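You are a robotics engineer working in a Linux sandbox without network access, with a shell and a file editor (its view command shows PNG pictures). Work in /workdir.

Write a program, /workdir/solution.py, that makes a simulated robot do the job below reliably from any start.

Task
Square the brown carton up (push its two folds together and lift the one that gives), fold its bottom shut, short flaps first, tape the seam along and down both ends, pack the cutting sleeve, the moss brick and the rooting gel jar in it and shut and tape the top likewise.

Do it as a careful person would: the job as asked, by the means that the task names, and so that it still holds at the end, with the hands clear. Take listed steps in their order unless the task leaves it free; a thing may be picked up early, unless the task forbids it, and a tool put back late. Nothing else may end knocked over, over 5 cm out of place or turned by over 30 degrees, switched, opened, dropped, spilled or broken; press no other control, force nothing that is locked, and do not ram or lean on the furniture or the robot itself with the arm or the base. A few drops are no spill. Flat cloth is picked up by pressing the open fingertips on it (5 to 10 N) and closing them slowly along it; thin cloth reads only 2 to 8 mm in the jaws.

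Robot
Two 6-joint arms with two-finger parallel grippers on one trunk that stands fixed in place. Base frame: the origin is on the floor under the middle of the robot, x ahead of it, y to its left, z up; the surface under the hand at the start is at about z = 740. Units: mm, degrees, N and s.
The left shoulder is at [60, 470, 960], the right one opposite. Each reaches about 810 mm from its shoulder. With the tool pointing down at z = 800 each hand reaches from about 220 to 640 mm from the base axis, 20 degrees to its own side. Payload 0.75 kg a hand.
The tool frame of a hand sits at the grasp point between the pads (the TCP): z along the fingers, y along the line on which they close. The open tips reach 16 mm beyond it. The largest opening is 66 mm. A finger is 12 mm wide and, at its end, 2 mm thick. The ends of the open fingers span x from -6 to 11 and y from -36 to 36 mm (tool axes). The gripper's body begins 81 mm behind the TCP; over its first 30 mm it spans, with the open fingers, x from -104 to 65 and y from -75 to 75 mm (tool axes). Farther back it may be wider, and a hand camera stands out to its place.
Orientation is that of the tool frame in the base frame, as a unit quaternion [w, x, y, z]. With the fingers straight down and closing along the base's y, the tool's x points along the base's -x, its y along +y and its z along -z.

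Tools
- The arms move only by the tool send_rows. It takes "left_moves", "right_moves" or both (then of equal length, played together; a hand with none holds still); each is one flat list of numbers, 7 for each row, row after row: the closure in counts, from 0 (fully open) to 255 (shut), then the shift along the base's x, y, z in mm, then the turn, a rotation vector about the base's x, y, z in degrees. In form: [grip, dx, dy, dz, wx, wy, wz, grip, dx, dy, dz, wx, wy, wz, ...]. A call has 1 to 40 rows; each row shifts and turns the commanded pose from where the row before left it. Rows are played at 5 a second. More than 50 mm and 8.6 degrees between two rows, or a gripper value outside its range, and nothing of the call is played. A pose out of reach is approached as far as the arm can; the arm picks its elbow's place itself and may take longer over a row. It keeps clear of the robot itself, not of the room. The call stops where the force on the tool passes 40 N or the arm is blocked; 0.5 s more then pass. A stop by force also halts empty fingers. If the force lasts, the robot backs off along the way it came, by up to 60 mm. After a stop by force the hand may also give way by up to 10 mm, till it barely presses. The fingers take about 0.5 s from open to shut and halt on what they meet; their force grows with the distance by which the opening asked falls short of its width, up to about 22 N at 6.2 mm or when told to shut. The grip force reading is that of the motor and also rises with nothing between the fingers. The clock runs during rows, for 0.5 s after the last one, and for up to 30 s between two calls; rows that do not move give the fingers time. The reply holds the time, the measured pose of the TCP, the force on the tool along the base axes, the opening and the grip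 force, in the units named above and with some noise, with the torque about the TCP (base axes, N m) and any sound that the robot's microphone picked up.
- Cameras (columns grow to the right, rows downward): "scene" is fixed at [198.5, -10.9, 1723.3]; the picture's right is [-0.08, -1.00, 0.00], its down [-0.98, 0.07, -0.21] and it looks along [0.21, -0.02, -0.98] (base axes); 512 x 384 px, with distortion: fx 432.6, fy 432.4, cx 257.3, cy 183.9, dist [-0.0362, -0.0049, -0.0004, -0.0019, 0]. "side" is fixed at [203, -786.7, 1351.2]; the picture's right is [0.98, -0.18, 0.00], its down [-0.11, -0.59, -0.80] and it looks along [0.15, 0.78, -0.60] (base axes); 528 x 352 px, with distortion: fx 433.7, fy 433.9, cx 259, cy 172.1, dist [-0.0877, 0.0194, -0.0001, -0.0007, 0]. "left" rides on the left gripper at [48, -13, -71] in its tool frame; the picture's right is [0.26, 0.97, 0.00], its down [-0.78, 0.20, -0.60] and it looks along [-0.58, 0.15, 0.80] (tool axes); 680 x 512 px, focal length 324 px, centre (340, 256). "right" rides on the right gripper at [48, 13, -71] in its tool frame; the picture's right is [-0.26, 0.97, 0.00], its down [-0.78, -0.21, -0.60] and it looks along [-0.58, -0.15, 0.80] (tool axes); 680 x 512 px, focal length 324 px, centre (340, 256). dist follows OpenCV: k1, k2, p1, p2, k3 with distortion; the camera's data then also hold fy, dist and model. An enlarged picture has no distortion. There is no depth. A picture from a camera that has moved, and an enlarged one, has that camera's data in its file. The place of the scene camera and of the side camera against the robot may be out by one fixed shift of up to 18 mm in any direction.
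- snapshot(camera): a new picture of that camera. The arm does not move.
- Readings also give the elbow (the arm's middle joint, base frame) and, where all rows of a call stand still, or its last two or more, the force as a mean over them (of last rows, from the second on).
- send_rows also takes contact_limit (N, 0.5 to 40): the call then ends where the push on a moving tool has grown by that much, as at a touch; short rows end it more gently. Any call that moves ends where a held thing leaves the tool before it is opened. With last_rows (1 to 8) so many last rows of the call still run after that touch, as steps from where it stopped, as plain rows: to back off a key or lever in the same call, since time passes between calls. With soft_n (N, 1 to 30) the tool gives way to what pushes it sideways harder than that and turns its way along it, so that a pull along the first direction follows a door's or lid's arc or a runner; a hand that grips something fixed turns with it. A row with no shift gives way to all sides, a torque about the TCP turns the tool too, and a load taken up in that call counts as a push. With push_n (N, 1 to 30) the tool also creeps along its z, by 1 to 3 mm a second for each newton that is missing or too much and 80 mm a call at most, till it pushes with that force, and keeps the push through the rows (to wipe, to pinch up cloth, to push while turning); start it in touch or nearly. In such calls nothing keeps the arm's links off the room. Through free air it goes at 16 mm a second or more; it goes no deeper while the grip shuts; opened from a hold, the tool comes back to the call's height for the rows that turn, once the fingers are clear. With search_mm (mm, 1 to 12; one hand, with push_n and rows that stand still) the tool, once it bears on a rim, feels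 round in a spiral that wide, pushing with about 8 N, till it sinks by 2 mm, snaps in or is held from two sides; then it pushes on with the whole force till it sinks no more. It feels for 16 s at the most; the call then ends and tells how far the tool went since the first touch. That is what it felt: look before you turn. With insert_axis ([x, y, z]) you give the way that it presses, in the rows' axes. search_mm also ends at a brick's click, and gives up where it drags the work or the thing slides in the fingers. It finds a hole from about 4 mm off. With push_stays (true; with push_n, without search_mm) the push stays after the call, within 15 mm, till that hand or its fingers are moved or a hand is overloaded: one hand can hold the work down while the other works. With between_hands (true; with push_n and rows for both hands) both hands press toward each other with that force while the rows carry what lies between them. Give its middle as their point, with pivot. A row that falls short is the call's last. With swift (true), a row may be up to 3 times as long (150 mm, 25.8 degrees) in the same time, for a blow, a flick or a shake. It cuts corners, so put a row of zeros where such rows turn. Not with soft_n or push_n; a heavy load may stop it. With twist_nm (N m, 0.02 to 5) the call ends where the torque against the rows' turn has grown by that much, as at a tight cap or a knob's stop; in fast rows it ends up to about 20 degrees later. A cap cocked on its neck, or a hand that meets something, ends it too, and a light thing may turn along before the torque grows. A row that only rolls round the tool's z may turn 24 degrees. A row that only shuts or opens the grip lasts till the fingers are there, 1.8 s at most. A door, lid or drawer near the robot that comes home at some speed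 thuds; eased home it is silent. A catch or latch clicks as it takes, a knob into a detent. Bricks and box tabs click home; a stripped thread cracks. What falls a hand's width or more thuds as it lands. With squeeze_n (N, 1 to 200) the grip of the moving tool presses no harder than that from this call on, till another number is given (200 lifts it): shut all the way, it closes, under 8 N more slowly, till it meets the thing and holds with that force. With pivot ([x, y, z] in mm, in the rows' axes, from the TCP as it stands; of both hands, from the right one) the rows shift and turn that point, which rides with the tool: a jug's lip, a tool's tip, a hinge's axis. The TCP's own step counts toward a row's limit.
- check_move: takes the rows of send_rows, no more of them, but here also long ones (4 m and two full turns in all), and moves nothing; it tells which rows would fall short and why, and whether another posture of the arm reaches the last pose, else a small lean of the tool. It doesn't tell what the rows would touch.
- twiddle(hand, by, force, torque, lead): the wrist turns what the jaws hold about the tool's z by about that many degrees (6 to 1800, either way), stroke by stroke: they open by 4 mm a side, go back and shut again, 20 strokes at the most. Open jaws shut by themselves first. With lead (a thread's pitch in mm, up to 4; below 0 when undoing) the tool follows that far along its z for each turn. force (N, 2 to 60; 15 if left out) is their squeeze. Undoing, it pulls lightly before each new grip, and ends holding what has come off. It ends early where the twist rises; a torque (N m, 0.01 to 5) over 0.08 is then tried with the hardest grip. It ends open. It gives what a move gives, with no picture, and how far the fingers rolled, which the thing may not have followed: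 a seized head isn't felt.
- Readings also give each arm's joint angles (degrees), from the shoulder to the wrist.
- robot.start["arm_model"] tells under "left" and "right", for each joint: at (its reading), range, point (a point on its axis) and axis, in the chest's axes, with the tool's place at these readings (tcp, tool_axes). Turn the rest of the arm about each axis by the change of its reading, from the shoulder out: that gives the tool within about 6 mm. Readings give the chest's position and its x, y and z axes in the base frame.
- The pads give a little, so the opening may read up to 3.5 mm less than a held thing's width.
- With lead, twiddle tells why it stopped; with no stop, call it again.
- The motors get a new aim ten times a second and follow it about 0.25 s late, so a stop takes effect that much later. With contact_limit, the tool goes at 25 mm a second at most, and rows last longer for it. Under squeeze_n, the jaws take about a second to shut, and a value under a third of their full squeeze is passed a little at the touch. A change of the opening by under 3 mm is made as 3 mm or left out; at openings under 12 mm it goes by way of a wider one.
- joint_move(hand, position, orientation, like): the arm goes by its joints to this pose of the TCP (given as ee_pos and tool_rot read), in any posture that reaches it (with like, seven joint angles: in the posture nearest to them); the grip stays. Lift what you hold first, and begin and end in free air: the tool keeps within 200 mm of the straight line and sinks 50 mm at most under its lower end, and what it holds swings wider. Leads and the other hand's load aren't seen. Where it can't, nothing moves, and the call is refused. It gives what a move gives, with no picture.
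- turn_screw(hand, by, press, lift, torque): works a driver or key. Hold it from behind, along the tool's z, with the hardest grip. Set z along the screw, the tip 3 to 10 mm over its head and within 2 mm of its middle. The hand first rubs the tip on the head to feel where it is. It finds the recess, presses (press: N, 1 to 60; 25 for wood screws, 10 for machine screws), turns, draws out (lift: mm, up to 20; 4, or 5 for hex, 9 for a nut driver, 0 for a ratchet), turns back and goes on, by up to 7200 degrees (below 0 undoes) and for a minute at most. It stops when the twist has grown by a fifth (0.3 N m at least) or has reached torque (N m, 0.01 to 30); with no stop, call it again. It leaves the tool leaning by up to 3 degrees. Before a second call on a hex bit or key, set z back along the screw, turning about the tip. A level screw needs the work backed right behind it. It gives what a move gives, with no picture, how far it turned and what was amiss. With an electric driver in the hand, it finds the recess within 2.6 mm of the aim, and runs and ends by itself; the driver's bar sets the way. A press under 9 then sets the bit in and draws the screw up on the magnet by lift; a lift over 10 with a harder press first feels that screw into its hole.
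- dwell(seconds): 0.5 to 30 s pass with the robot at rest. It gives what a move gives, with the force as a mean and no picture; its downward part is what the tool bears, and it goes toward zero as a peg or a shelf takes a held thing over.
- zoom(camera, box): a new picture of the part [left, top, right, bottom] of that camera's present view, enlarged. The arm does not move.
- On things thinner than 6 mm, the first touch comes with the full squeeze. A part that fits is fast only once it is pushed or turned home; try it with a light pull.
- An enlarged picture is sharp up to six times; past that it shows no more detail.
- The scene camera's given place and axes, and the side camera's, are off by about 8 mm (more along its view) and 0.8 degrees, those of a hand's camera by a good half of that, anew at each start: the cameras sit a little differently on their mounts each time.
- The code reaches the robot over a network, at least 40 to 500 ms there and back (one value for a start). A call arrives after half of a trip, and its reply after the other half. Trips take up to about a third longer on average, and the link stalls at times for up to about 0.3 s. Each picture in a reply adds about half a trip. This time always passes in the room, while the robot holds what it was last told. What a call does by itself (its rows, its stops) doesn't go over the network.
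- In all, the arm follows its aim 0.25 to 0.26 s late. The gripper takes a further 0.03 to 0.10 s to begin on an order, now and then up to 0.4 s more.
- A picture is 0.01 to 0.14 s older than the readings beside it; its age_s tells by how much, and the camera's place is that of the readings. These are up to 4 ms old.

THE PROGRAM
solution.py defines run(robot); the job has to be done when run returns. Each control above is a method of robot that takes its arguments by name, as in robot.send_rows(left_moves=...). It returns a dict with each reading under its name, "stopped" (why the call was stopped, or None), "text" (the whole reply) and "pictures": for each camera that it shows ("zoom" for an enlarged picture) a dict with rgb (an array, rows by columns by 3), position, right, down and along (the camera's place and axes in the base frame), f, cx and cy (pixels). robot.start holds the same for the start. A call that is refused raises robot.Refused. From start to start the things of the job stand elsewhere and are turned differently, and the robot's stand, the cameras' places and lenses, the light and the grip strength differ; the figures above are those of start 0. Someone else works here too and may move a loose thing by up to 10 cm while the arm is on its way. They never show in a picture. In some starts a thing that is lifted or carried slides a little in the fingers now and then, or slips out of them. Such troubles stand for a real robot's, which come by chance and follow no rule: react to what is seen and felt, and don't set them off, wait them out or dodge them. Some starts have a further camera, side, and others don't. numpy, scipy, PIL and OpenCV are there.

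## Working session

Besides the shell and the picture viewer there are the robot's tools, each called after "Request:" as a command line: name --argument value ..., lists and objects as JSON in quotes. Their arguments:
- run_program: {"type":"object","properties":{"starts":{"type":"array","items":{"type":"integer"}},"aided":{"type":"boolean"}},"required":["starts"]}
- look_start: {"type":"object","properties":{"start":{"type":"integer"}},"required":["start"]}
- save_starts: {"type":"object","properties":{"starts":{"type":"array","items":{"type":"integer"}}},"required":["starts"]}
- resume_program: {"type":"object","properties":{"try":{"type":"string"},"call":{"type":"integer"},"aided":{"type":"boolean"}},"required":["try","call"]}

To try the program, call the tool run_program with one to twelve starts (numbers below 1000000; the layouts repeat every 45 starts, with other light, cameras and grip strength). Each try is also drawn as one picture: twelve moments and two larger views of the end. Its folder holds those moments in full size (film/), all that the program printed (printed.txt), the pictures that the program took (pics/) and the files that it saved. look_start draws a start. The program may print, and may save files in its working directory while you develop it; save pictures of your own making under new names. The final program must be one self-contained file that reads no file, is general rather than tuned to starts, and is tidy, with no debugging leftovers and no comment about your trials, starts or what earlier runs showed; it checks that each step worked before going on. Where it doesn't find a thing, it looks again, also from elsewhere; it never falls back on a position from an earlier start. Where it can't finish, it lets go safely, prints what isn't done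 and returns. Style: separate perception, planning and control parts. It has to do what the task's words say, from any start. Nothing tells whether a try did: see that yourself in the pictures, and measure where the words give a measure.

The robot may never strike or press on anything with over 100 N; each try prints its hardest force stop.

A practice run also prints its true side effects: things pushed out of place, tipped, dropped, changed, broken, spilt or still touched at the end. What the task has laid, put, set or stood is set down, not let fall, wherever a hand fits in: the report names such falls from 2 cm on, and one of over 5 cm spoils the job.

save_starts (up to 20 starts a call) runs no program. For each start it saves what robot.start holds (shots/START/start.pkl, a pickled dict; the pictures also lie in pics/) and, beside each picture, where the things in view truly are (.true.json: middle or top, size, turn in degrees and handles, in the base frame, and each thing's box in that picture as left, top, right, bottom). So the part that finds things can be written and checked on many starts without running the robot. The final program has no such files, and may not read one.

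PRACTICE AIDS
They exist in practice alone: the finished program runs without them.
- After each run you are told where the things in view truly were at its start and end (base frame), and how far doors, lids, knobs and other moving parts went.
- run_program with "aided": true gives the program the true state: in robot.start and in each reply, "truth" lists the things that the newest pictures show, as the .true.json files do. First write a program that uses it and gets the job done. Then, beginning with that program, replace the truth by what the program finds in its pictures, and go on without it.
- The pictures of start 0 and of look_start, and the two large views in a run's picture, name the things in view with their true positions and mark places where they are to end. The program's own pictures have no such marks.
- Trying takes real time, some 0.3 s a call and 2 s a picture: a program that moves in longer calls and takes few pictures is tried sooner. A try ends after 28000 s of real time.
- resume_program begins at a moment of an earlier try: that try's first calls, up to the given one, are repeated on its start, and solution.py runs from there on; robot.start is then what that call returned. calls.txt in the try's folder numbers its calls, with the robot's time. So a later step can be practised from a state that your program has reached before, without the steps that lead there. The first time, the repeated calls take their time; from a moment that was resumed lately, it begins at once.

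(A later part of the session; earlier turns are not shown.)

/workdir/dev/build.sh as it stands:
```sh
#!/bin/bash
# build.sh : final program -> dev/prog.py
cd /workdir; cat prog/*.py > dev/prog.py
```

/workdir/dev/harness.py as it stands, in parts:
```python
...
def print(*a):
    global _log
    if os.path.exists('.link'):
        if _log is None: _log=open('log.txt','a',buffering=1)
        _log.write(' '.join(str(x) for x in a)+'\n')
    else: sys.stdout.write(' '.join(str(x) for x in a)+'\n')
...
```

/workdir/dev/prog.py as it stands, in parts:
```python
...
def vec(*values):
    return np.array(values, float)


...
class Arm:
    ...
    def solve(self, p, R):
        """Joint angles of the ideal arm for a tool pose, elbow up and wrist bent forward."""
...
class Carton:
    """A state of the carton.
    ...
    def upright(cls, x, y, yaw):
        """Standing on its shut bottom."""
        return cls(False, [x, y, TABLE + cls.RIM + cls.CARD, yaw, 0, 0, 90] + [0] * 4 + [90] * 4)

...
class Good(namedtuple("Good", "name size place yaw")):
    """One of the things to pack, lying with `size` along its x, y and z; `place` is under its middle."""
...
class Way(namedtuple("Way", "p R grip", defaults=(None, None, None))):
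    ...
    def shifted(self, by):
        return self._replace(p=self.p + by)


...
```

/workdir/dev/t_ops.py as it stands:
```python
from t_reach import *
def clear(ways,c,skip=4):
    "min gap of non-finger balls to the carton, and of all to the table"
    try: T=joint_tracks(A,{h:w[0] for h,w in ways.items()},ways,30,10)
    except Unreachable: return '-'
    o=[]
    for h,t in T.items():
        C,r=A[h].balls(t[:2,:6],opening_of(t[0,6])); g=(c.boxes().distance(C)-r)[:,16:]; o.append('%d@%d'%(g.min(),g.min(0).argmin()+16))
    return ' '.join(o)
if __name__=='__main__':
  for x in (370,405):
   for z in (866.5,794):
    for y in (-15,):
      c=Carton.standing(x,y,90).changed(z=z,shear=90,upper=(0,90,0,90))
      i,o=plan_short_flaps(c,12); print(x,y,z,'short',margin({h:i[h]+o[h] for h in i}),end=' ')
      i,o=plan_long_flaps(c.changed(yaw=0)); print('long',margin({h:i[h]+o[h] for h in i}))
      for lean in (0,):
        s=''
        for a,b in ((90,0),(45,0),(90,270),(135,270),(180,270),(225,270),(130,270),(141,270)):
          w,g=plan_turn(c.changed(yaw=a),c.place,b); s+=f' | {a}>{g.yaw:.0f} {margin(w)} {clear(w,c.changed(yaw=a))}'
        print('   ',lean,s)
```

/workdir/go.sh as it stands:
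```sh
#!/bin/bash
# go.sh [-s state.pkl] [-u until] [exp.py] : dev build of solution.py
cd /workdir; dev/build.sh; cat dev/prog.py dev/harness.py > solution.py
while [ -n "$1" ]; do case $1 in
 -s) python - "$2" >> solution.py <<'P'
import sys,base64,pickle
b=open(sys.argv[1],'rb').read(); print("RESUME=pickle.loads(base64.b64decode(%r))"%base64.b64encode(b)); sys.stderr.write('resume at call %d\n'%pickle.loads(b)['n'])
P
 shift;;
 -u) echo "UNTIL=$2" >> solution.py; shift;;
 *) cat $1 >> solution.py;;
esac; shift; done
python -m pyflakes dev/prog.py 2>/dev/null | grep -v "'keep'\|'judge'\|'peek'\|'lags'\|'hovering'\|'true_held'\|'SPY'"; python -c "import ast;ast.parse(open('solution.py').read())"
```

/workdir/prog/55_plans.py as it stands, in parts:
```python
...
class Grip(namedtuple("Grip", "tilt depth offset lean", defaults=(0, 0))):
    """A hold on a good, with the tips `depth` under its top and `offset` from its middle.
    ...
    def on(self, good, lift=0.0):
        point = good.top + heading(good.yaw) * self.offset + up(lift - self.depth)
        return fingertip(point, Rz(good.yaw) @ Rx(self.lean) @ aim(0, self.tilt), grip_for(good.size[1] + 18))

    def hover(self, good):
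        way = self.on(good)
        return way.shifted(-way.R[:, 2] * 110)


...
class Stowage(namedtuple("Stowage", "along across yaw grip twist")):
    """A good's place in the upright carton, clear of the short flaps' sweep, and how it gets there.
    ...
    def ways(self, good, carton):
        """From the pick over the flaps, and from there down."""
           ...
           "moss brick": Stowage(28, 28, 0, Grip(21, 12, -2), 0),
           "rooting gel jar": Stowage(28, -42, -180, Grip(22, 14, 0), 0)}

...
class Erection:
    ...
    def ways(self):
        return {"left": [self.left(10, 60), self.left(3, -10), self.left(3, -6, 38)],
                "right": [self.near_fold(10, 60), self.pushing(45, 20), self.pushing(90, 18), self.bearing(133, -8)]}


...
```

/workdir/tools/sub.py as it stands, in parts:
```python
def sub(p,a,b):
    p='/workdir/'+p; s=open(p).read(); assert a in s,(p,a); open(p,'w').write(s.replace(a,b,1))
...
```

```bash
cd /workdir && cat dev/harness.py dev/lib.py dev/t_p2.py dev/t_pack.py dev/t_reach.py tools/log.sh tools/sub.py; ls dev
```

```text
# ---------------- dev harness
import os, sys, pickle, time, traceback, base64
np.set_printoptions(precision=1, suppress=True, linewidth=200)
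_log=None
def print(*a):
    global _log
    if os.path.exists('.link'):
        if _log is None: _log=open('log.txt','a',buffering=1)
        _log.write(' '.join(str(x) for x in a)+'\n')
    else: sys.stdout.write(' '.join(str(x) for x in a)+'\n')
class Spy:
    def __init__(s,r,n=0): s.r=r; s.n=n; s.start=r.start; s.Refused=r.Refused; s.truth={}; s.fresh={}; s.upd(r.start)
    def upd(s,r):
        if r.get('truth'): s.fresh={t['name'].replace('brown carton ',''):t for t in r['truth']}; s.truth.update(s.fresh)
    def __getattr__(s,k):
        f=getattr(s.r,k)
        def g(**kw):
            r=f(**kw); s.n+=1; s.upd(r)
            if r.get('stopped'): print(f'[{s.n}] STOPPED',r['stopped'][:200])
            if 'thud' in r['text']: print(f'[{s.n}] thud')
            return r
        return g
SPY=None
def vdump(v): return dict(rgb=cv2.imencode('.png',v.rgb)[1],hidden=cv2.imencode('.png',v.hidden)[1],**{k:x for k,x in v.__dict__.items() if k not in('rgb','image','hidden','arm')},arm=v.arm.__dict__)
def keep(name,views,**more): pickle.dump(dict(views=[vdump(v) for v in views],truth=SPY.truth,**more),open(f'k_{name}.pkl','wb'))
def plain(o):
    if isinstance(o,dict): return {k:plain(v) for k,v in o.items()}
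    if isinstance(o,list): return [plain(v) for v in o]
    if isinstance(o,tuple): return ('@nt',type(o).__name__,[plain(v) for v in o]) if hasattr(o,'_fields') else tuple(plain(v) for v in o)
    if isinstance(o,Arm) and plain.short: return ('@arm',o.hand)
    if type(o).__name__ in globals() and globals()[type(o).__name__] is type(o): return ('@obj',type(o).__name__,plain({k:v for k,v in o.__dict__.items() if k not in('robot','reply','rig')}))
    return o
def unplain(o,arms):
    if isinstance(o,dict): return {k:unplain(v,arms) for k,v in o.items()}
    if isinstance(o,list): return [unplain(v,arms) for v in o]
    if isinstance(o,tuple):
        if o and isinstance(o[0],str) and o[0]=='@nt': return globals()[o[1]](*unplain(o[2],arms))
        if o and isinstance(o[0],str) and o[0]=='@arm': return arms[o[1]]
        if o and isinstance(o[0],str) and o[0]=='@obj': x=object.__new__(globals()[o[1]]); x.__dict__.update(unplain(o[2],arms)); return x
        return tuple(unplain(v,arms) for v in o)
    return o
def save(job,tag,done):
    plain.short=False; A=plain(job.rig.arms); plain.short=True
    pickle.dump(dict(arms=A,rig=plain(job.rig),job=plain(job),n=SPY.n,done=done,truth=SPY.truth),open(f'st_{tag}.pkl','wb')); print('== saved',tag,'call',SPY.n,'t',round(time.time()-T0))
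def truth_line(all=False):
    o=[]
    for n,t in sorted(SPY.fresh.items()):
        if not all and (n.endswith("wall") or any(w in n for w in ("leaflet","sleeve","brick","jar"))) and not globals().get("GOODS"): continue
        if "now" in t:
            if abs(t['now'])>=0.5: o.append(''.join(w[0] if w not in('back','bottom') else w[:2] for w in n.split())+f"={t['now']:.0f}")
        elif 'centre' in t: o.append(f"{n.split()[-1]}{[int(x) for x in t['centre']]} y{t['yaw']:.0f} t{t['tilt']:.0f}")
    return ' '.join(o)
def peek(tag=''):
    SPY.snapshot(camera='scene'); print(f'[{SPY.n}]',tag,'| TRUE',truth_line())
def lags(rig,*a): print(f'[{SPY.n}]',*a,*[f"{h[0]} lag {rig.lag(h)} w {rig.opening(h)}" for h in HANDS])
def gauge(job):
    if not hasattr(job,'_g'):
        t=SPY.truth['brown carton']; job._g=(vec(*t['centre'][:2],0),job.carton.place*(1,1,0),job.carton.yaw-t['yaw']); print('gauge',job._g[1]-job._g[0],round(job._g[2],1))
    a,b,w=job._g; return lambda p:Rz(w)@(vec(*p)-a)+b
def true_carton(job,like):
    """the truth as a Carton numbered like `like`"""
    T=SPY.truth; g=gauge(job); piv={n:g(t['pivot']) for n,t in T.items() if 'flap' in n}
    if len(piv)<8 and not like.lying: return None
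    if like.lying:
        t=T['brown carton']; p=g(t['centre']); return like.changed(x=p[0],y=p[1],z=p[2]+1.75,yaw=t['yaw']+job._g[2],shear=T['left wall']['now'])
    c=np.mean(list(piv.values()),0); yaw=like.yaw+wrap(T['brown carton']['yaw']+job._g[2]-like.yaw,180); C=like.changed(x=c[0],y=c[1],z=c[2],yaw=yaw)
    L={n:(p-c)@Rz(yaw) for n,p in piv.items()}; U=np.zeros(4); D=np.zeros(4); m={}
    for n,l in L.items():
        i=(0 if l[1]<0 else 2) if n.split()[0] in('front','back') else (1 if l[0]>0 else 3); (U if l[2]>0 else D)[i]=T[n]['now']; m[i]=l
    return C.changed(upper=U,lower=D,shear=atand(*(m[2]-m[0])[1::-1]))
def hovering(job):
    if globals().get('HOVER'): keep(f'h{SPY.n}',[job.rig.view(h) for h in HANDS],guess=(job.carton.lying,job.carton.state))
def true_held(job):
    rig=job.rig; v=rig.view("right"); SPY.snapshot(camera='scene'); t=SPY.truth['red tape gun']; g=gauge(job); c=g(t['centre']); p,R=rig.pose("right")
    d=unit(c-g(t['handles'][0])); z=unit(np.cross(d,R[:,1])); G=np.c_[d,np.cross(z,d),z]@Rz(-10.9); H=Gun(R.T@(c+G@vec(-81.3,-17.9,0)-p),R.T@G)
    print(f'[{SPY.n}] held',H.p,'roller',H.at(Gun.ROLLER),'x',H.R[:,0]*100,'w',rig.opening('right'),'tilt',t['tilt'])
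    keep(f'g{SPY.n}',[v,rig.view('left')],held=tuple(H),tool=(p,R)); return H
NOBS=[0]
def judge(job,views,guess,carton,share):
    if not SPY.truth: print(f'[{SPY.n}] EST',carton.state[[0,1,2,3,6]],carton.upper,carton.lower,round(share,2)); keep(f'o{SPY.n}',views,guess=(guess.lying,guess.state),true=None); return carton
    SPY.snapshot(camera='scene'); t=true_carton(job,carton)
    keep(f'o{SPY.n}',views,guess=(guess.lying,guess.state),true=None if t is None else (t.lying,t.state))
    if t is None: print(f'[{SPY.n}] EST',carton.state,truth_line()); return carton
    print(f'[{SPY.n}] TRUE',t.state[[0,1,2,3,6]],t.upper,t.lower,'tilt',SPY.truth['brown carton']['tilt'],'ERR',(carton.state-t.state)[[0,1,2,3,6]],carton.upper-t.upper,round(share,2))
    return t if globals().get('USE_TRUTH') else carton
def run(robot):
    global SPY,T0
    T0=time.time(); R=globals().get('RESUME'); SPY=Spy(robot,R['n'] if R else 0); done=0
    if R:
        arms=unplain(R['arms'],None); job=unplain(R['job'],arms); job.rig=unplain(R['rig'],arms); job.rig.robot=SPY; job.rig.reply=robot.start; [job.rig.__dict__.setdefault(k,v) for k,v in Rig(SPY).__dict__.items()] if "arm_model" in robot.start and "left" in robot.start.get("pictures",{}) and "right" in robot.start["pictures"] else job.rig.__dict__.setdefault("laden",set()); done=R['done']; SPY.truth={**R['truth'],**SPY.truth}
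    else: job=Job(SPY)
    try:
        if done==1 and SPY.truth: gauge(job)
        if 'experiment' in globals() and R: return experiment(job)
        for i,step in enumerate(Job.STEPS):
            if i<done: continue
            print('##',step); name,*args=step if isinstance(step,tuple) else (step,)
            getattr(job,name)(*args)
            if i==0 and SPY.truth: gauge(job)
            save(job,f'{i:02d}',i+1)
            if i==globals().get('UNTIL'): break
        if 'experiment' in globals(): experiment(job)
    except Exception: print(traceback.format_exc()[-1500:]); peek('error')
import sys,pickle,time,glob,os; sys.path.insert(0,'/workdir/dev')
from prog import *
np.set_printoptions(precision=1,suppress=True,linewidth=200)
def load(run,name):
    d=pickle.load(open(f'/workdir/runs/{run}/k_{name}.pkl','rb')); V=[]
    for e in d['views']:
        v=object.__new__(View); v.__dict__.update(e); v.rgb=cv2.imdecode(e['rgb'],1); v.hidden=cv2.imdecode(e['hidden'],0); v.image=cv2.GaussianBlur(v.rgb.astype(np.float32),(0,0),0.7)
        v.arm=object.__new__(Arm); v.arm.__dict__.update(e['arm']); V.append(v)
    d['views']=V; return V,d
def show(ims,cols=3,scale=1.0,out='/workdir/view/a.png'):
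    ims=[cv2.resize(np.clip(i,0,255).astype(np.uint8),None,fx=scale,fy=scale,interpolation=cv2.INTER_AREA if scale<1 else cv2.INTER_CUBIC) for i in ims]; ims=[i[:,:,::-1] if i.ndim==3 else np.dstack([i]*3) for i in ims]
    h=max(i.shape[0] for i in ims); w=max(i.shape[1] for i in ims); M=np.zeros((-(-len(ims)//cols)*h,cols*w,3),np.uint8)
    for k,i in enumerate(ims): M[k//cols*h:k//cols*h+i.shape[0],k%cols*w:k%cols*w+i.shape[1]]=i
    cv2.imwrite(out,M)
def dots(im,uv,col=(0,0,255),r=1):
    for u in np.reshape(uv,(-1,2)):
        if np.abs(u).max()<5000: cv2.circle(im,(int(u[0]*16+.5),int(u[1]*16+.5)),int(r*16),col,-1,cv2.LINE_AA,4)
    return im
import json
def state(path):
    "arms, rig dict and job dict of a checkpoint"
    src=open('/workdir/dev/harness.py').read(); import prog; ns=dict(vars(prog)); exec(src[src.index('def unplain'):src.index('def save(')],ns)
    R=pickle.load(open('/workdir/runs/'+path,'rb')); arms=ns['unplain'](R['arms'],None); job=ns['unplain'](R['job'],arms); job.rig=ns['unplain'](R['rig'],arms); job.truth=R['truth']; return job
def picview(job,f,opening=66):
    j=json.load(open(f[:-4]+'.json')); h='left' if 'left' in f.split('/')[-1] else 'right'; arm=job.rig.arms[h]
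    R=frame(j['along'],j['right'])@arm.eye_axes.T; q=arm.solve(vec(*j['position'])-R@arm.eye,R)
    v=View(dict(rgb=cv2.imread(f)[:,:,::-1].copy(),**j),arm,q,opening,([],[])); v.white=job.rig.white(h); return v
from t_pack import *
for x,y in ((370,15),(405,15),(405,35)):
  c=Carton.upright(x,y,90)
  for name,s in STOWAGE.items():
    for yaw in ((0,-90) if 'jar' not in name else (0,-180)):
      g=Good(name,Good.SIZES[name],vec(470,250,740),yaw); o,d=s.ways(g,c); print(x,y,name,yaw,margin({'left':[s.grip.on(g)]+o+d}))
    if x==370:
      w=s.grip.on(g); pts=(g.place+surf(-vec(*g.size)/2*(1,1,0),vec(*g.size)*(.5,.5,1))*(0.8 if g.round else 1)@Rz(g.yaw).T-w.p)@w.R
      for w in o[-1:]+d: print('     ',gaps(c,w,pts))
from t_ops import *
for x in (370,405):
  for y in (-15,-45):
    a=Carton.standing(x,y,90).changed(shear=90,upper=90); b=Carton.on_its_side(x,y,-90); c=Carton.upright(x,y,90)
    print(x,y,margin(plan_roll(a,b,-90)),margin(plan_roll(b,c,-90)),margin(plan_roll(b.changed(yaw=90),c,90)),margin(plan_roll(b.changed(yaw=-75),c,-90)))
def surf(lo,hi,n=5):
    g=np.array(list(itertools.product(*[np.linspace(a,b,max(2,int((b-a)/8)+1)) for a,b in zip(lo,hi)]))); return g
S=np.array([heading(a,e) for a in range(0,360,30) for e in (-60,-30,0,30,60)])
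PARTS=dict(rail=surf((-12,-75,-111),(28,75,-81)),d405=surf((-104,-21,-147),(-50,21,-100)),cam=np.vstack([S*13+(52,-13,-86),surf((20,-25,-111),(55,0,-90))]),body=disc(0,0,28,*range(-220,-110,10)),
  fing=np.vstack([surf((-33,s*42,-56),(25,s*42+1,-50)) for s in (-1.3,1.3)]))
def gaps(c,way,good=None):
    B=c.boxes(); o={k:B.distance(way.p+v@way.R.T).min() for k,v in PARTS.items()}
    if good is not None: o['good']=Boxes([b for i,b in enumerate(B) if i%3<2]).distance(way.p+good@way.R.T).min()
    return ' '.join(f'{k}={v:.0f}' for k,v in o.items())
c=Carton.upright(370,10,90)
if __name__=='__main__':
  for name,u,v,yaw0,off,tilt in (("cutting sleeve",-33,0,0,24,24),("moss brick",26,30,0,-5,24),("rooting gel jar",26,-40,180,0,24),("rooting gel jar",26,-40,180,0,30)):
    size=Good.SIZES[name]; g=Good(name,size,vec(370+v,10+u,747),yaw0); grip=Grip(tilt,14,off); w=grip.on(g)
    pts=(g.place+surf(-vec(*size)/2*(1,1,0),vec(*size)*(.5,.5,1))*(0.8 if g.round else 1)-w.p)@w.R
    print(name)
    for lift in (8,15,30,50,70,90,120,170): print('  ',lift,gaps(c,grip.on(g,lift),pts))
from lib import *
st=pickle.load(open('/workdir/shots/43/start.pkl','rb')); A={h:Arm(h,st) for h in HANDS}
def margin(ways):
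    try: T=joint_tracks(A,{h:w[0].after(Way(grip=0)) for h,w in ways.items()},ways,30,10)
    except Unreachable as e: return str(e)[4:30]
    return ' '.join(f"{h[0]}:"+'%d/%d'%(np.minimum(t[:,:6]-Arm.LOW,Arm.HIGH-t[:,:6]).min(),np.minimum(t[:,:6]-Arm.LOW,Arm.HIGH-t[:,:6]).min(0).argmin()) for h,t in T.items())
if __name__=='__main__':
  for x,y in ((370,-50),(370,-70),(405,-80),(405,-100)):
    for yaw in (-110,-100,-90,-80,-70):
        c=Carton.flat(400,-112,yaw); r,ca,l=plan_stand_up(c.changed(shear=82),Carton.standing(x,y,-90))
        print(x,yaw,margin(Erection(c).ways()),'|',margin({'right':r+ca+l}))
#!/bin/bash
# log.sh [lines] : logs of the newest run number
cd /workdir; N=$(ls runs | sort -V | tail -1 | cut -d_ -f1); for R in runs/${N}_*; do echo $R; tail -n ${1:-80} $R/log.txt | cut -c1-${2:-230}; grep -A12 Traceback $R/printed.txt; done; true
def sub(p,a,b):
    p='/workdir/'+p; s=open(p).read(); assert a in s,(p,a); open(p,'w').write(s.replace(a,b,1))
def cut(p,a,b,new):
    "replace from marker a up to (not including) marker b"
    p='/workdir/'+p; s=open(p).read(); i=s.index(a); j=s.index(b,i+1) if b else len(s); open(p,'w').write(s[:i]+new+s[j:])
build.sh
dry.py
harness.py
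lib.py
prog.py
t_cal.py
t_col.py
t_fing.py
t_g2.py
t_goods.py
t_gun.py
t_ops.py
t_over.py
t_p2.py
t_pack.py
t_park.py
t_q.py
t_reach.py
t_roll.py
t_s.py
t_table.py
```

```bash
cd /workdir && dev/build.sh; cd dev && cat > t_p3.py <<'E'
from t_pack import *
arm=A['left']
for x,y in ((370,15),(405,35)):
  c=Carton.upright(x,y,90)
  for yaw in (-180,-160,160,180):
   for tilt in (22,15):
    s=Stowage(28,-42,yaw,Grip(tilt,14,0),0)
    g=Good('rooting gel jar',(48,48,40),vec(470,250,740),-180); o,d=s.ways(g,c)
    print(x,y,yaw,tilt)
    for w in [s.grip.on(g),o[-1],d[1],d[-1]]:
        try: print('    ',arm.solve(w.p,w.R))
        except Unreachable as e: print(e)
E
python t_p3.py
```

```text
370 -15 l:5/4 r:8/4 l:6/4 r:9/4 l:4/3 r:8/4 l:3/4 r:8/1
370 -45 l:2/4 r:12/4 l:3/4 r:12/4 l:0/3 r:11/4 l:0/4 r:10/1
405 -15 l:6/4 r:9/4 l:7/4 r:10/4 l:6/4 r:9/4 l:4/4 r:0/1
405 -45 l:3/4 r:12/4 l:4/4 r:13/4 l:3/4 r:12/4 l:1/4 r:3/1
370 15 -180 22
     [  24.1   51.    66.1    8.9   83.3 -158.5]
     [  49.6   48.7   31.3   18.1  113.6 -125. ]
     [  52.8   40.8   60.1   11.9   88.4 -128.5]
     [  50.8   52.3   60.    17.    82.3 -133.7]
370 15 -180 15
     [  25.3   45.7   74.7    6.6   73.3 -157.4]
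     [  51.6   42.3   41.6   12.1  105.2 -126.1]
     [  55.1   37.    65.9    6.6   81.8 -126.1]
     [  52.8   48.1   66.5   12.3   74.9 -131.4]
370 15 -160 22
     [  24.1   51.    66.1    8.9   83.3 -158.5]
     [  48.1   39.4   48.5   20.7  100.  -109.7]
     [  51.8   36.8   67.2   14.4   81.  -111.1]
     [  49.3   47.2   70.2   21.6   72.  -119.2]
370 15 -160 15
     [  25.3   45.7   74.7    6.6   73.3 -157.4]
     [  50.6   36.8   51.5   14.2   96.6 -108.3]
     [  54.6   34.9   69.6    7.9   77.8 -107.2]
     [  51.8   44.7   73.2   15.4   67.6 -114.8]
370 15 160 22
     [  24.1   51.    66.1    8.9   83.3 -158.5]
the left arm does not reach [348.  41. 980.]
     [  54.3   44.3   53.7    8.4   94.5 -146. ]
     [  52.9   57.    50.6   11.7   91.1 -148.8]
370 15 160 15
     [  25.3   45.7   74.7    6.6   73.3 -157.4]
     [  53.1   48.1   30.9    8.9  113.4 -144.2]
     [  55.9   38.7   62.9    4.7   85.  -144.8]
     [  54.3   51.    60.8    8.5   80.7 -148. ]
370 15 180 22
     [  24.1   51.    66.1    8.9   83.3 -158.5]
     [  49.6   48.7   31.3   18.1  113.6 -125. ]
     [  52.8   40.8   60.1   11.9   88.4 -128.5]
     [  50.8   52.3   60.    17.    82.3 -133.7]
370 15 180 15
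     [  25.3   45.7   74.7    6.6   73.3 -157.4]
     [  51.6   42.3   41.6   12.1  105.2 -126.1]
     [  55.1   37.    65.9    6.6   81.8 -126.1]
     [  52.8   48.1   66.5   12.3   74.9 -131.4]
405 35 -180 22
     [  24.1   51.    66.1    8.9   83.3 -158.5]
     [  45.7   55.8   17.5   18.2  121.1 -126.8]
     [  48.6   42.5   57.    11.2   90.6 -132.3]
     [  46.7   54.2   56.2   15.9   85.2 -136.8]
405 35 -180 15
     [  25.3   45.7   74.7    6.6   73.3 -157.4]
     [  47.5   45.3   36.    11.6  108.5 -129.7]
     [  50.7   38.2   63.8    6.2   83.2 -130.3]
     [  48.6   49.5   63.8   11.5   77.  -135. ]
405 35 -160 22
     [  24.1   51.    66.1    8.9   83.3 -158.5]
     [  44.    42.6   42.6   20.3  103.9 -112.7]
     [  47.5   38.5   64.2   13.9   83.3 -114.9]
     [  45.    49.    66.6   20.6   75.1 -122.2]
405 35 -160 15
     [  25.3   45.7   74.7    6.6   73.3 -157.4]
     [  46.4   39.3   47.    13.9   99.5 -112. ]
     [  50.1   36.1   67.4    7.7   79.3 -111.5]
     [  47.5   46.2   70.4   14.7   69.9 -118.4]
405 35 160 22
     [  24.1   51.    66.1    8.9   83.3 -158.5]
the left arm does not reach [383.  61. 980.]
     [  50.2   45.9   50.8    7.5   96.4 -149.9]
     [  48.9   59.    46.7   10.5   93.7 -152.2]
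405 35 160 15
     [  25.3   45.7   74.7    6.6   73.3 -157.4]
     [  49.1   52.5   22.4    8.2  118.1 -147.9]
     [  51.6   39.8   60.9    4.2   86.2 -149. ]
     [  50.2   52.4   58.2    7.5   82.5 -151.7]
405 35 180 22
     [  24.1   51.    66.1    8.9   83.3 -158.5]
     [  45.7   55.8   17.5   18.2  121.1 -126.8]
     [  48.6   42.5   57.    11.2   90.6 -132.3]
     [  46.7   54.2   56.2   15.9   85.2 -136.8]
405 35 180 15
     [  25.3   45.7   74.7    6.6   73.3 -157.4]
     [  47.5   45.3   36.    11.6  108.5 -129.7]
     [  50.7   38.2   63.8    6.2   83.2 -130.3]
     [  48.6   49.5   63.8   11.5   77.  -135. ]
```

```bash
cd /workdir && PYTHONPATH=tools python - <<'E'
from sub import *
sub('prog/55_plans.py','Stowage(28, -42, -180, Grip(22, 14, 0), 0)','Stowage(28, -42, -175, Grip(22, 14, 0), 20)')
E
dev/build.sh; cd dev; python t_p2.py | tail -42
```

```text
370 -15 l:5/4 r:8/4 l:6/4 r:9/4 l:4/3 r:8/4 l:3/4 r:8/1
370 -45 l:2/4 r:12/4 l:3/4 r:12/4 l:0/3 r:11/4 l:0/4 r:10/1
405 -15 l:6/4 r:9/4 l:7/4 r:10/4 l:6/4 r:9/4 l:4/4 r:0/1
405 -45 l:3/4 r:12/4 l:4/4 r:13/4 l:3/4 r:12/4 l:1/4 r:3/1
370 15 cutting sleeve 0 l:8/4
370 15 cutting sleeve -90 l:14/1
      rail=125 d405=175 cam=111 body=166 fing=99 good=23
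      rail=78 d405=130 cam=66 body=121 fing=54 good=14
      rail=54 d405=91 cam=43 body=97 fing=36 good=3
      rail=11 d405=48 cam=13 body=59 fing=27 good=3
      rail=7 d405=29 cam=3 body=26 fing=27 good=5
      rail=7 d405=4 cam=3 body=17 fing=27 good=5
370 15 moss brick 0 l:5/4
370 15 moss brick -90 l:22/4
      rail=123 d405=173 cam=102 body=156 fing=98 good=23
      rail=76 d405=129 cam=55 body=110 fing=54 good=14
      rail=48 d405=86 cam=38 body=91 fing=32 good=3
      rail=7 d405=42 cam=13 body=55 fing=26 good=3
      rail=7 d405=23 cam=3 body=24 fing=26 good=5
      rail=7 d405=2 cam=3 body=15 fing=26 good=5
370 15 rooting gel jar 0 l:5/4
370 15 rooting gel jar -180 l:10/4
      rail=125 d405=174 cam=110 body=163 fing=101 good=28
      rail=78 d405=129 cam=66 body=118 fing=54 good=21
      rail=53 d405=88 cam=50 body=103 fing=33 good=12
      rail=8 d405=44 cam=29 body=69 fing=14 good=12
      rail=1 d405=24 cam=19 body=39 fing=22 good=12
      rail=1 d405=1 cam=19 body=29 fing=22 good=12
405 15 cutting sleeve 0 l:2/2
405 15 cutting sleeve -90 l:2/2
405 15 moss brick 0 l:5/4
405 15 moss brick -90 l:20/1
405 15 rooting gel jar 0 l:5/2
405 15 rooting gel jar -180 l:5/2
405 35 cutting sleeve 0 l:8/4
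405 35 cutting sleeve -90 l:14/2
405 35 moss brick 0 l:5/4
405 35 moss brick -90 l:22/4
405 35 rooting gel jar 0 l:5/4
405 35 rooting gel jar -180 l:10/4
```

```bash
cd /workdir && cat exp/t.py && ./go.sh -s runs/074_start21/st_10.pkl -u 12 exp/t.py
```

```text
USE_TRUTH=True; HOVER=True; GOODS=Trueresume at call 495
```

Request:
resume_program --try "074_start21" --call 495 --aided true

```text
start 21: the program ran to its end; ended at 1215 s after 84 calls; force stops 0; side effects: none; picture: runs/075_start21/film.png
truly, at the start (base frame, mm): brown carton middle [373.0, -171.0, 742.0], turned -61.0 degrees; cutting sleeve middle [512.0, 83.0, 759.0], turned -121.0 degrees; brown carton inside top [335.0, -193.0, 818.0], turned -61.0 degrees; moss brick middle [402.0, 82.0, 756.0], turned -91.0 degrees; rooting gel jar middle [319.0, 129.0, 760.0], turned -123.0 degrees; brown carton front bottom flap middle [296.0, -214.0, 742.0], turned to 0.0 degrees (shut 90.0, open 0.0); brown carton back bottom flap middle [369.0, -345.0, 751.0], turned to 0.0 degrees (shut 90.0, open 0.0); brown carton left bottom flap middle [282.0, -182.0, 748.0], turned to 0.0 degrees (shut 90.0, open 0.0); brown carton back wall middle [447.0, -302.0, 751.0], turned to 178.0 degrees (shut 90.0, open 0.0); brown carton left wall middle [356.0, -140.0, 748.0], turned to 2.0 degrees (shut 90.0, open 0.0); brown carton right bottom flap middle [390.0, -374.0, 744.0], turned to -0.0 degrees (shut 90.0, open 0.0); brown carton right wall middle [464.0, -332.0, 744.0], turned to 2.0 degrees (shut 90.0, open 0.0); brown carton front top flap middle [451.0, -127.0, 742.0], turned to 0.0 degrees (shut 90.0, open 0.0); brown carton left top flap middle [430.0, -99.0, 748.0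], turned to 0.0 degrees (shut 90.0, open 0.0); brown carton back top flap middle [524.0, -258.0, 751.0], turned to 0.0 degrees (shut 90.0, open 0.0); brown carton right top flap middle [538.0, -291.0, 744.0], turned to -0.0 degrees (shut 90.0, open 0.0)
truly, at the end (base frame, mm): brown carton middle [373.0, 18.0, 895.0], turned 90.0 degrees; cutting sleeve middle [556.0, 263.0, 759.0], turned -90.0 degrees; brown carton inside top [328.0, 18.0, 819.0], turned 90.0 degrees; moss brick middle [470.0, 252.0, 756.0], turned 0.0 degrees; rooting gel jar middle [379.0, 253.0, 760.0], turned -123.0 degrees; brown carton right top flap middle [458.0, 129.0, 819.0], turned to -0.0 degrees (shut 90.0, open 0.0); brown carton front top flap middle [462.0, 18.0, 895.0], turned to 0.5 degrees (shut 90.0, open 0.0); brown carton right wall middle [373.0, 129.0, 818.0], turned to 90.6 degrees (shut 90.0, open 0.0); red tape gun middle [375.0, -568.0, 769.0], turned 29.0 degrees; brown carton right bottom flap middle [334.0, 92.0, 819.0], turned to 101.2 degrees (shut 90.0, open 0.0); brown carton front bottom flap middle [323.0, 18.0, 857.0], turned to 90.9 degrees (shut 90.0, open 0.0); carton leaflet middle [713.0, 136.0, 873.0], turned -86.0 degrees; brown carton back bottom flap middle [323.0, 17.0, 780.0], turned to 91.0 degrees (shut 90.0, open 0.0); brown carton left wall middle [373.0, -94.0, 819.0], turned to 90.6 degrees (shut 90.0, open 0.0); brown carton back top flap middle [462.0, 16.0, 742.0], turned to 0.5 degrees (shut 90.0, open 0.0); brown carton back wall middle [373.0, 16.0, 742.0], turned to 89.4 degrees (shut 90.0, open 0.0)
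truly, parts that move: brown carton front bottom flap turns from 90 (shut) to 0 (open) degrees: 0 at the start, 0 to 91.2 on the way, 90.9 at the end; brown carton back bottom flap turns from 90 (shut) to 0 (open) degrees: 0 at the start, 0 to 91 on the way, 91 at the end; brown carton left bottom flap turns from 90 (shut) to 0 (open) degrees: 0 at the start, 0 to 103.1 on the way, 102.4 at the end; brown carton back wall turns from 90 (shut) to 0 (open) degrees: 178 at the start, 89.2 to 178 on the way, 89.4 at the end; brown carton left wall turns from 90 (shut) to 0 (open) degrees: 2 at the start, 2 to 90.8 on the way, 90.6 at the end; brown carton right bottom flap turns from 90 (shut) to 0 (open) degrees: -0 at the start, -0 to 106.3 on the way, 101.2 at the end; brown carton right wall turns from 90 (shut) to 0 (open) degrees: 2 at the start, 2 to 90.8 on the way, 90.6 at the end; brown carton front top flap turns from 90 (shut) to 0 (open) degrees: 0 at the start, -1.4 to 1.2 on the way, 0.5 at the end
```

```bash
cd /workdir && tools/log.sh 90 260
```

```text
runs/075_start21
## flip
[509] TRUE [375.2 -13.1 896.8  89.9  90.6] [90.4 90.3 87.3 90. ] [0.  0.6 1.6 1. ] tilt 180 ERR [   2.1   -1.2 -153.4 -180.1   -0. ] [0. 0. 0. 0.] 0.6
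[523] TRUE [381.8 -11.3 818.8  91.9  90.3] [ 0.6 -0.  90.9  0. ] [ 0.4  0.  91.   0. ] tilt 180 ERR [ 26.1  -0.5 -25.2  -0.2  -0.5] [  0.7   4.1 -89.1  -6. ] 0.31
== saved 11 call 523 t 71
## pack
[534] TRUE [371.9  16.2 818.8  89.9  89.4] [ 0.5 -0.  90.9  0. ] [ 0.5  0.  91.   0. ] tilt 180 ERR [22.9 -3.2 -6.1 -0.4 -1.6] [ 8.6 -3.3 -6.8  0.7] 0.19
cutting sleeve Grip(tilt=21, depth=12, offset=26, lean=0) -90.0 [-15.5  -9.    0. ] -89.0 0.2
cutting sleeve Grip(tilt=21, depth=12, offset=26, lean=0) -90.0 [-20.   -1.5   0. ] -78.5 0.19
cutting sleeve Grip(tilt=21, depth=12, offset=26, lean=0) -90.0 [-21.  -7.   0.] -86.0 0.2
cutting sleeve Grip(tilt=21, depth=12, offset=26, lean=0) -90.0 [-21.  -7.   0.] -86.0 0.19
cutting sleeve Grip(tilt=21, depth=12, offset=26, lean=0) -90.0 [-19.   1.   0.] -78.0 0.2
Traceback (most recent call last):
  File "solution.py", line 2011, in run
    getattr(job,name)(*args)
    ~~~~~~~~~~~~~~~~~^^^^^^^
  File "solution.py", line 1896, in pack
    _, good = self.pick(name, [stowage.grip], lambda _, good: sum(stowage.ways(good, carton), []))
              ~~~~~~~~~^^^^^^^^^^^^^^^^^^^^^^^^^^^^^^^^^^^^^^^^^^^^^^^^^^^^^^^^^^^^^^^^^^^^^^^^^^^
  File "solution.py", line 1719, in pick
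    raise GiveUp(f"the {name} cannot be gripped")
<run_path>.GiveUp: the cutting sleeve cannot be gripped

[579] error | TRUE babof=91 batf=0 baw=89 carton[373, 18, 895] y90 t180 leaflet[713, 136, 873] y-86 t0 sleeve[556, 263, 759] y-90 t0 fbof=91 ftf=0 lw=91 brick[470, 252, 756] y0 t0 gun[375, -568, 769] y29 t0 rbof=101 rw=91 jar[379, 253, 760] y-123 t0
```

View /workdir/runs/075_start21/film.png

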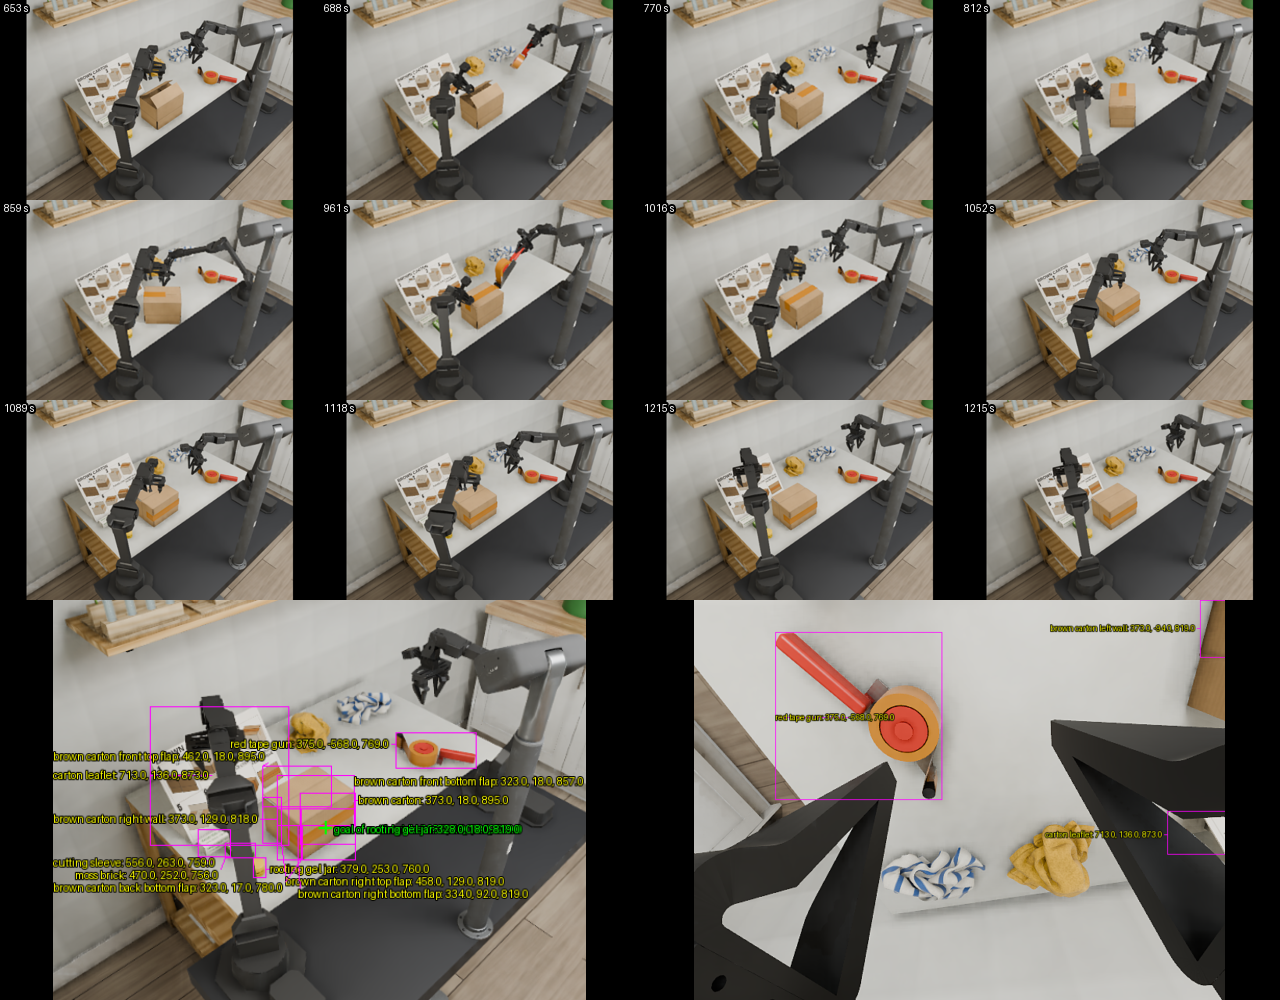

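```bash
cd /workdir && ls runs/075_start21/pics | tail -30; cat tools/pics.py; tail -50 runs/075_start21/calls.txt | cut -c1-100 | head -24
```

```text
604_left.json
604_left.png
606_left.json
606_left.png
609_left.json
609_left.png
611_left.json
611_left.png
613_left.json
613_left.png
618_left.json
618_left.png
620_left.json
620_left.png
622_left.json
622_left.png
628_left.json
628_left.png
630_left.json
630_left.png
632_left.json
632_left.png
637_left.json
637_left.png
639_left.json
639_left.png
641_left.json
641_left.png
642_scene.json
642_scene.png
import sys,glob,cv2,numpy as np
run,a,b=sys.argv[1],int(sys.argv[2]),int(sys.argv[3]); cols=int(sys.argv[4]) if len(sys.argv)>4 else 3; sc=float(sys.argv[5]) if len(sys.argv)>5 else 0.6; pat=sys.argv[6] if len(sys.argv)>6 else '[lr]'
F=[f for f in sorted(glob.glob(f'/workdir/runs/{run}*/pics/*_{pat}*.png')) if a<=int(f.split('/')[-1].split('_')[0])<=b]; print([f.split('/')[-1] for f in F])
I=[cv2.resize(cv2.imread(f),(int(680*sc),int(512*sc)),interpolation=cv2.INTER_AREA) for f in F]; I+=[I[0]*0]*(-len(I)%cols)
cv2.imwrite('/workdir/view/a.png',np.vstack([np.hstack(I[i:i+cols]) for i in range(0,len(I),cols)]))
530 1111.8 s send_rows
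531 1111.8 s snapshot
532 1117.6 s send_rows
533 1117.7 s snapshot
534 1118.0 s snapshot
535 1121.3 s send_rows
536 1125.1 s send_rows
537 1125.8 s send_rows
538 1126.6 s send_rows
539 1127.4 s send_rows
540 1127.4 s snapshot
541 1133.4 s send_rows
542 1133.5 s snapshot
543 1140.6 s send_rows
544 1140.7 s snapshot
545 1144.1 s send_rows
546 1144.9 s send_rows
547 1145.0 s snapshot
548 1152.2 s send_rows
549 1152.2 s snapshot
550 1157.1 s send_rows
551 1157.2 s snapshot
552 1160.7 s send_rows
553 1161.5 s send_rows
```

```bash
cd /workdir && python tools/pics.py 075 630 641 2 0.9 left
```

```text
['630_left.png', '632_left.png', '637_left.png', '639_left.png', '641_left.png']
```

View /workdir/view/a.png

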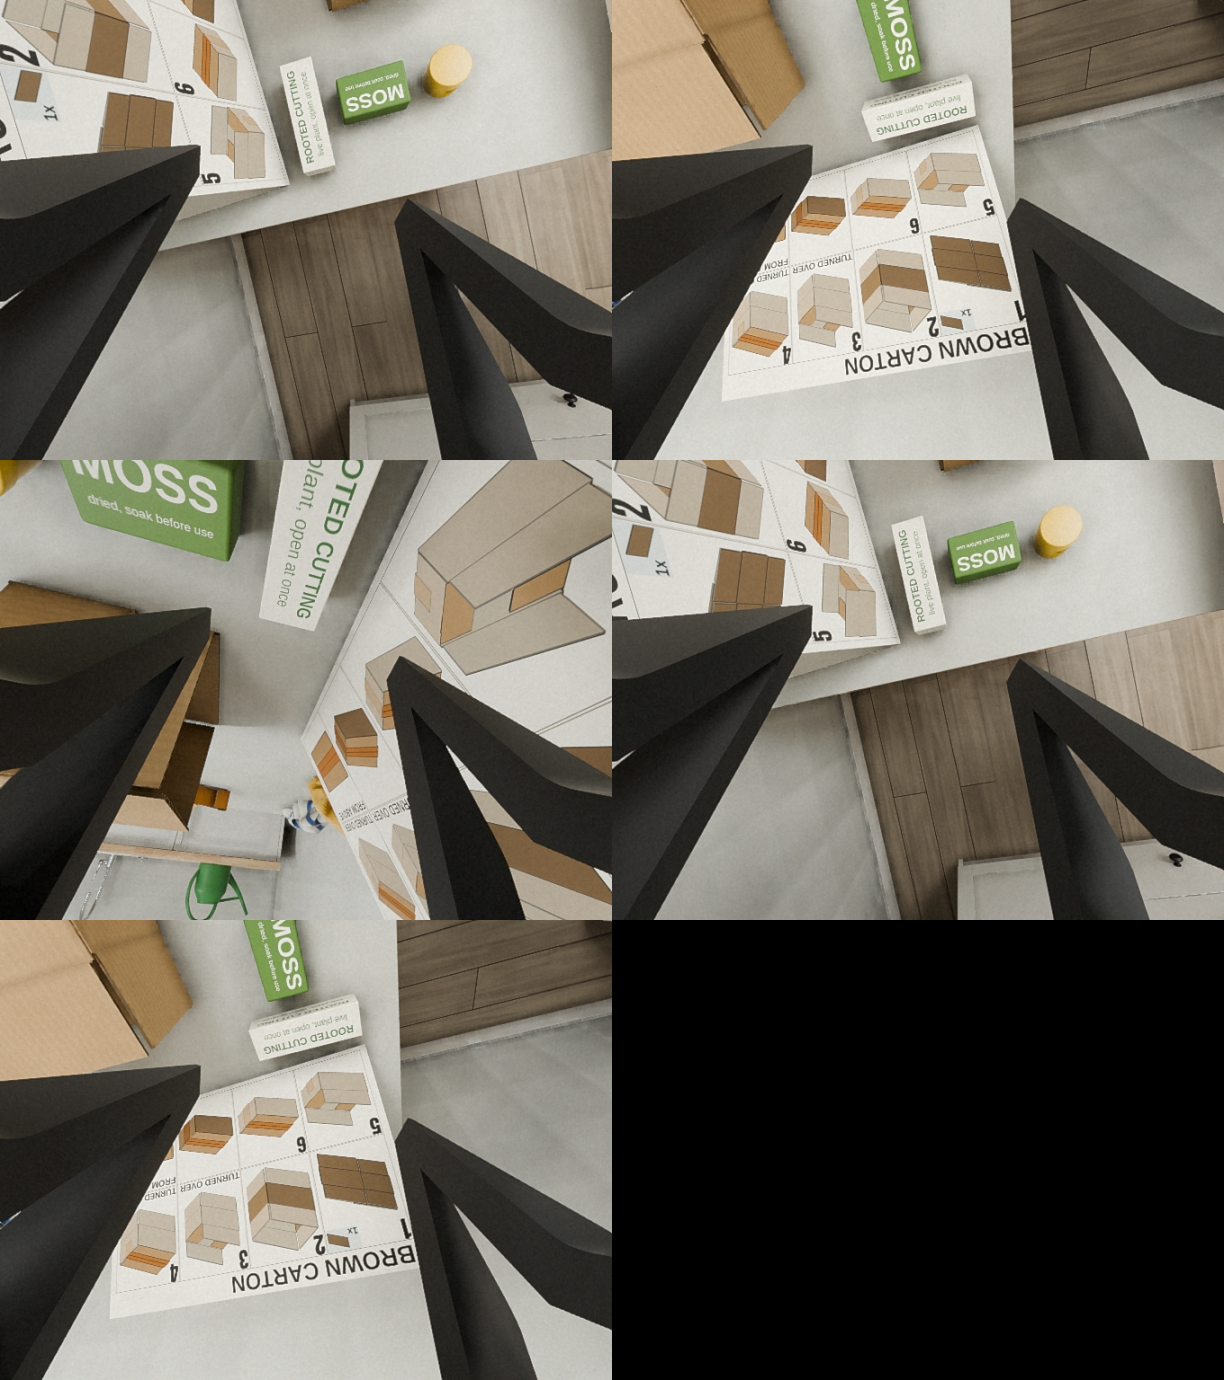

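```bash
cd /workdir && PYTHONPATH=tools python - <<'E'
from sub import *
sub('prog/55_plans.py','''        way = self.on(good)
        return way.shifted(-way.R[:, 2] * 110)''','''        """From here the hand's camera shows the whole good."""
        way = self._replace(offset=min(self.offset, 35 - good.size[0] / 2)).on(good)
        return way.shifted(-way.R[:, 2] * 110)''')
sub('dev/harness.py','''    if like.lying:
''','''    if like.lying and like.upper[0]>45: return None
    if like.lying:
''')
E
./go.sh -s runs/074_start21/st_10.pkl -u 12 exp/t.py
```

```text
resume at call 495
```

Request:
resume_program --try "074_start21" --call 495 --aided true

```text
start 21: the program ran to its end; ended at 1249 s after 138 calls; force stops 0; side effects: none; picture: runs/076_start21/film.png
truly, at the start (base frame, mm): brown carton middle [373.0, -171.0, 742.0], turned -61.0 degrees; cutting sleeve middle [512.0, 83.0, 759.0], turned -121.0 degrees; brown carton inside top [335.0, -193.0, 818.0], turned -61.0 degrees; moss brick middle [402.0, 82.0, 756.0], turned -91.0 degrees; rooting gel jar middle [319.0, 129.0, 760.0], turned -123.0 degrees; brown carton front bottom flap middle [296.0, -214.0, 742.0], turned to 0.0 degrees (shut 90.0, open 0.0); brown carton back bottom flap middle [369.0, -345.0, 751.0], turned to 0.0 degrees (shut 90.0, open 0.0); brown carton left bottom flap middle [282.0, -182.0, 748.0], turned to 0.0 degrees (shut 90.0, open 0.0); brown carton back wall middle [447.0, -302.0, 751.0], turned to 178.0 degrees (shut 90.0, open 0.0); brown carton left wall middle [356.0, -140.0, 748.0], turned to 2.0 degrees (shut 90.0, open 0.0); brown carton right bottom flap middle [390.0, -374.0, 744.0], turned to -0.0 degrees (shut 90.0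, open 0.0); brown carton right wall middle [464.0, -332.0, 744.0], turned to 2.0 degrees (shut 90.0, open 0.0); brown carton front top flap middle [451.0, -127.0, 742.0], turned to 0.0 degrees (shut 90.0, open 0.0); brown carton left top flap middle [430.0, -99.0, 748.0], turned to 0.0 degrees (shut 90.0, open 0.0); brown carton back top flap middle [524.0, -258.0, 751.0], turned to 0.0 degrees (shut 90.0, open 0.0); brown carton right top flap middle [538.0, -291.0, 744.0], turned to -0.0 degrees (shut 90.0, open 0.0)
truly, at the end (base frame, mm): brown carton middle [291.0, 18.0, 792.0], turned 91.0 degrees; cutting sleeve middle [369.0, 26.0, 766.0], turned 0.0 degrees; brown carton inside top [368.0, 19.0, 748.0], turned 91.0 degrees; moss brick middle [400.0, 42.0, 802.0], turned 1.0 degrees; rooting gel jar middle [326.0, 106.0, 774.0], turned -177.0 degrees; brown carton left top flap middle [369.0, -93.0, 877.0], turned to 0.0 degrees (shut 90.0, open 0.0); brown carton right top flap middle [367.0, 131.0, 877.0], turned to -0.4 degrees (shut 90.0, open 0.0); brown carton front top flap middle [292.0, 18.0, 881.0], turned to 0.8 degrees (shut 90.0, open 0.0); brown carton back top flap middle [445.0, 18.0, 881.0], turned to 0.2 degrees (shut 90.0, open 0.0); brown carton left wall middle [369.0, -93.0, 792.0], turned to 90.6 degrees (shut 90.0, open 0.0); brown carton right wall middle [367.0, 130.0, 792.0], turned to 90.6 degrees (shut 90.0, open 0.0); brown carton left bottom flap middle [369.0, -56.0, 752.0], turned to 100.2 degrees (shut 90.0, open 0.0); brown carton right bottom flap middle [367.0, 92.0, 751.0], turned to 98.0 degrees (shut 90.0, open 0.0); brown carton back wall middle [445.0, 18.0, 792.0], turned to 89.4 degrees (shut 90.0, open 0.0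); brown carton front bottom flap middle [329.0, 19.0, 742.0], turned to 90.8 degrees (shut 90.0, open 0.0); brown carton back bottom flap middle [407.0, 18.0, 742.0], turned to 90.8 degrees (shut 90.0, open 0.0)
truly, parts that move: brown carton front bottom flap turns from 90 (shut) to 0 (open) degrees: 0 at the start, 0 to 90.9 on the way, 90.8 at the end; brown carton back bottom flap turns from 90 (shut) to 0 (open) degrees: 0 at the start, 0 to 91 on the way, 90.8 at the end; brown carton left bottom flap turns from 90 (shut) to 0 (open) degrees: 0 at the start, 0 to 103.1 on the way, 100.2 at the end; brown carton back wall turns from 90 (shut) to 0 (open) degrees: 178 at the start, 89.4 to 178 on the way, 89.4 at the end; brown carton left wall turns from 90 (shut) to 0 (open) degrees: 2 at the start, 2 to 90.6 on the way, 90.6 at the end; brown carton right bottom flap turns from 90 (shut) to 0 (open) degrees: -0 at the start, -0 to 102.3 on the way, 98 at the end; brown carton right wall turns from 90 (shut) to 0 (open) degrees: 2 at the start, 2 to 90.6 on the way, 90.6 at the end; brown carton front top flap turns from 90 (shut) to 0 (open) degrees: 0 at the start, 0 to 0.9 on the way, 0.8 at the end
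```

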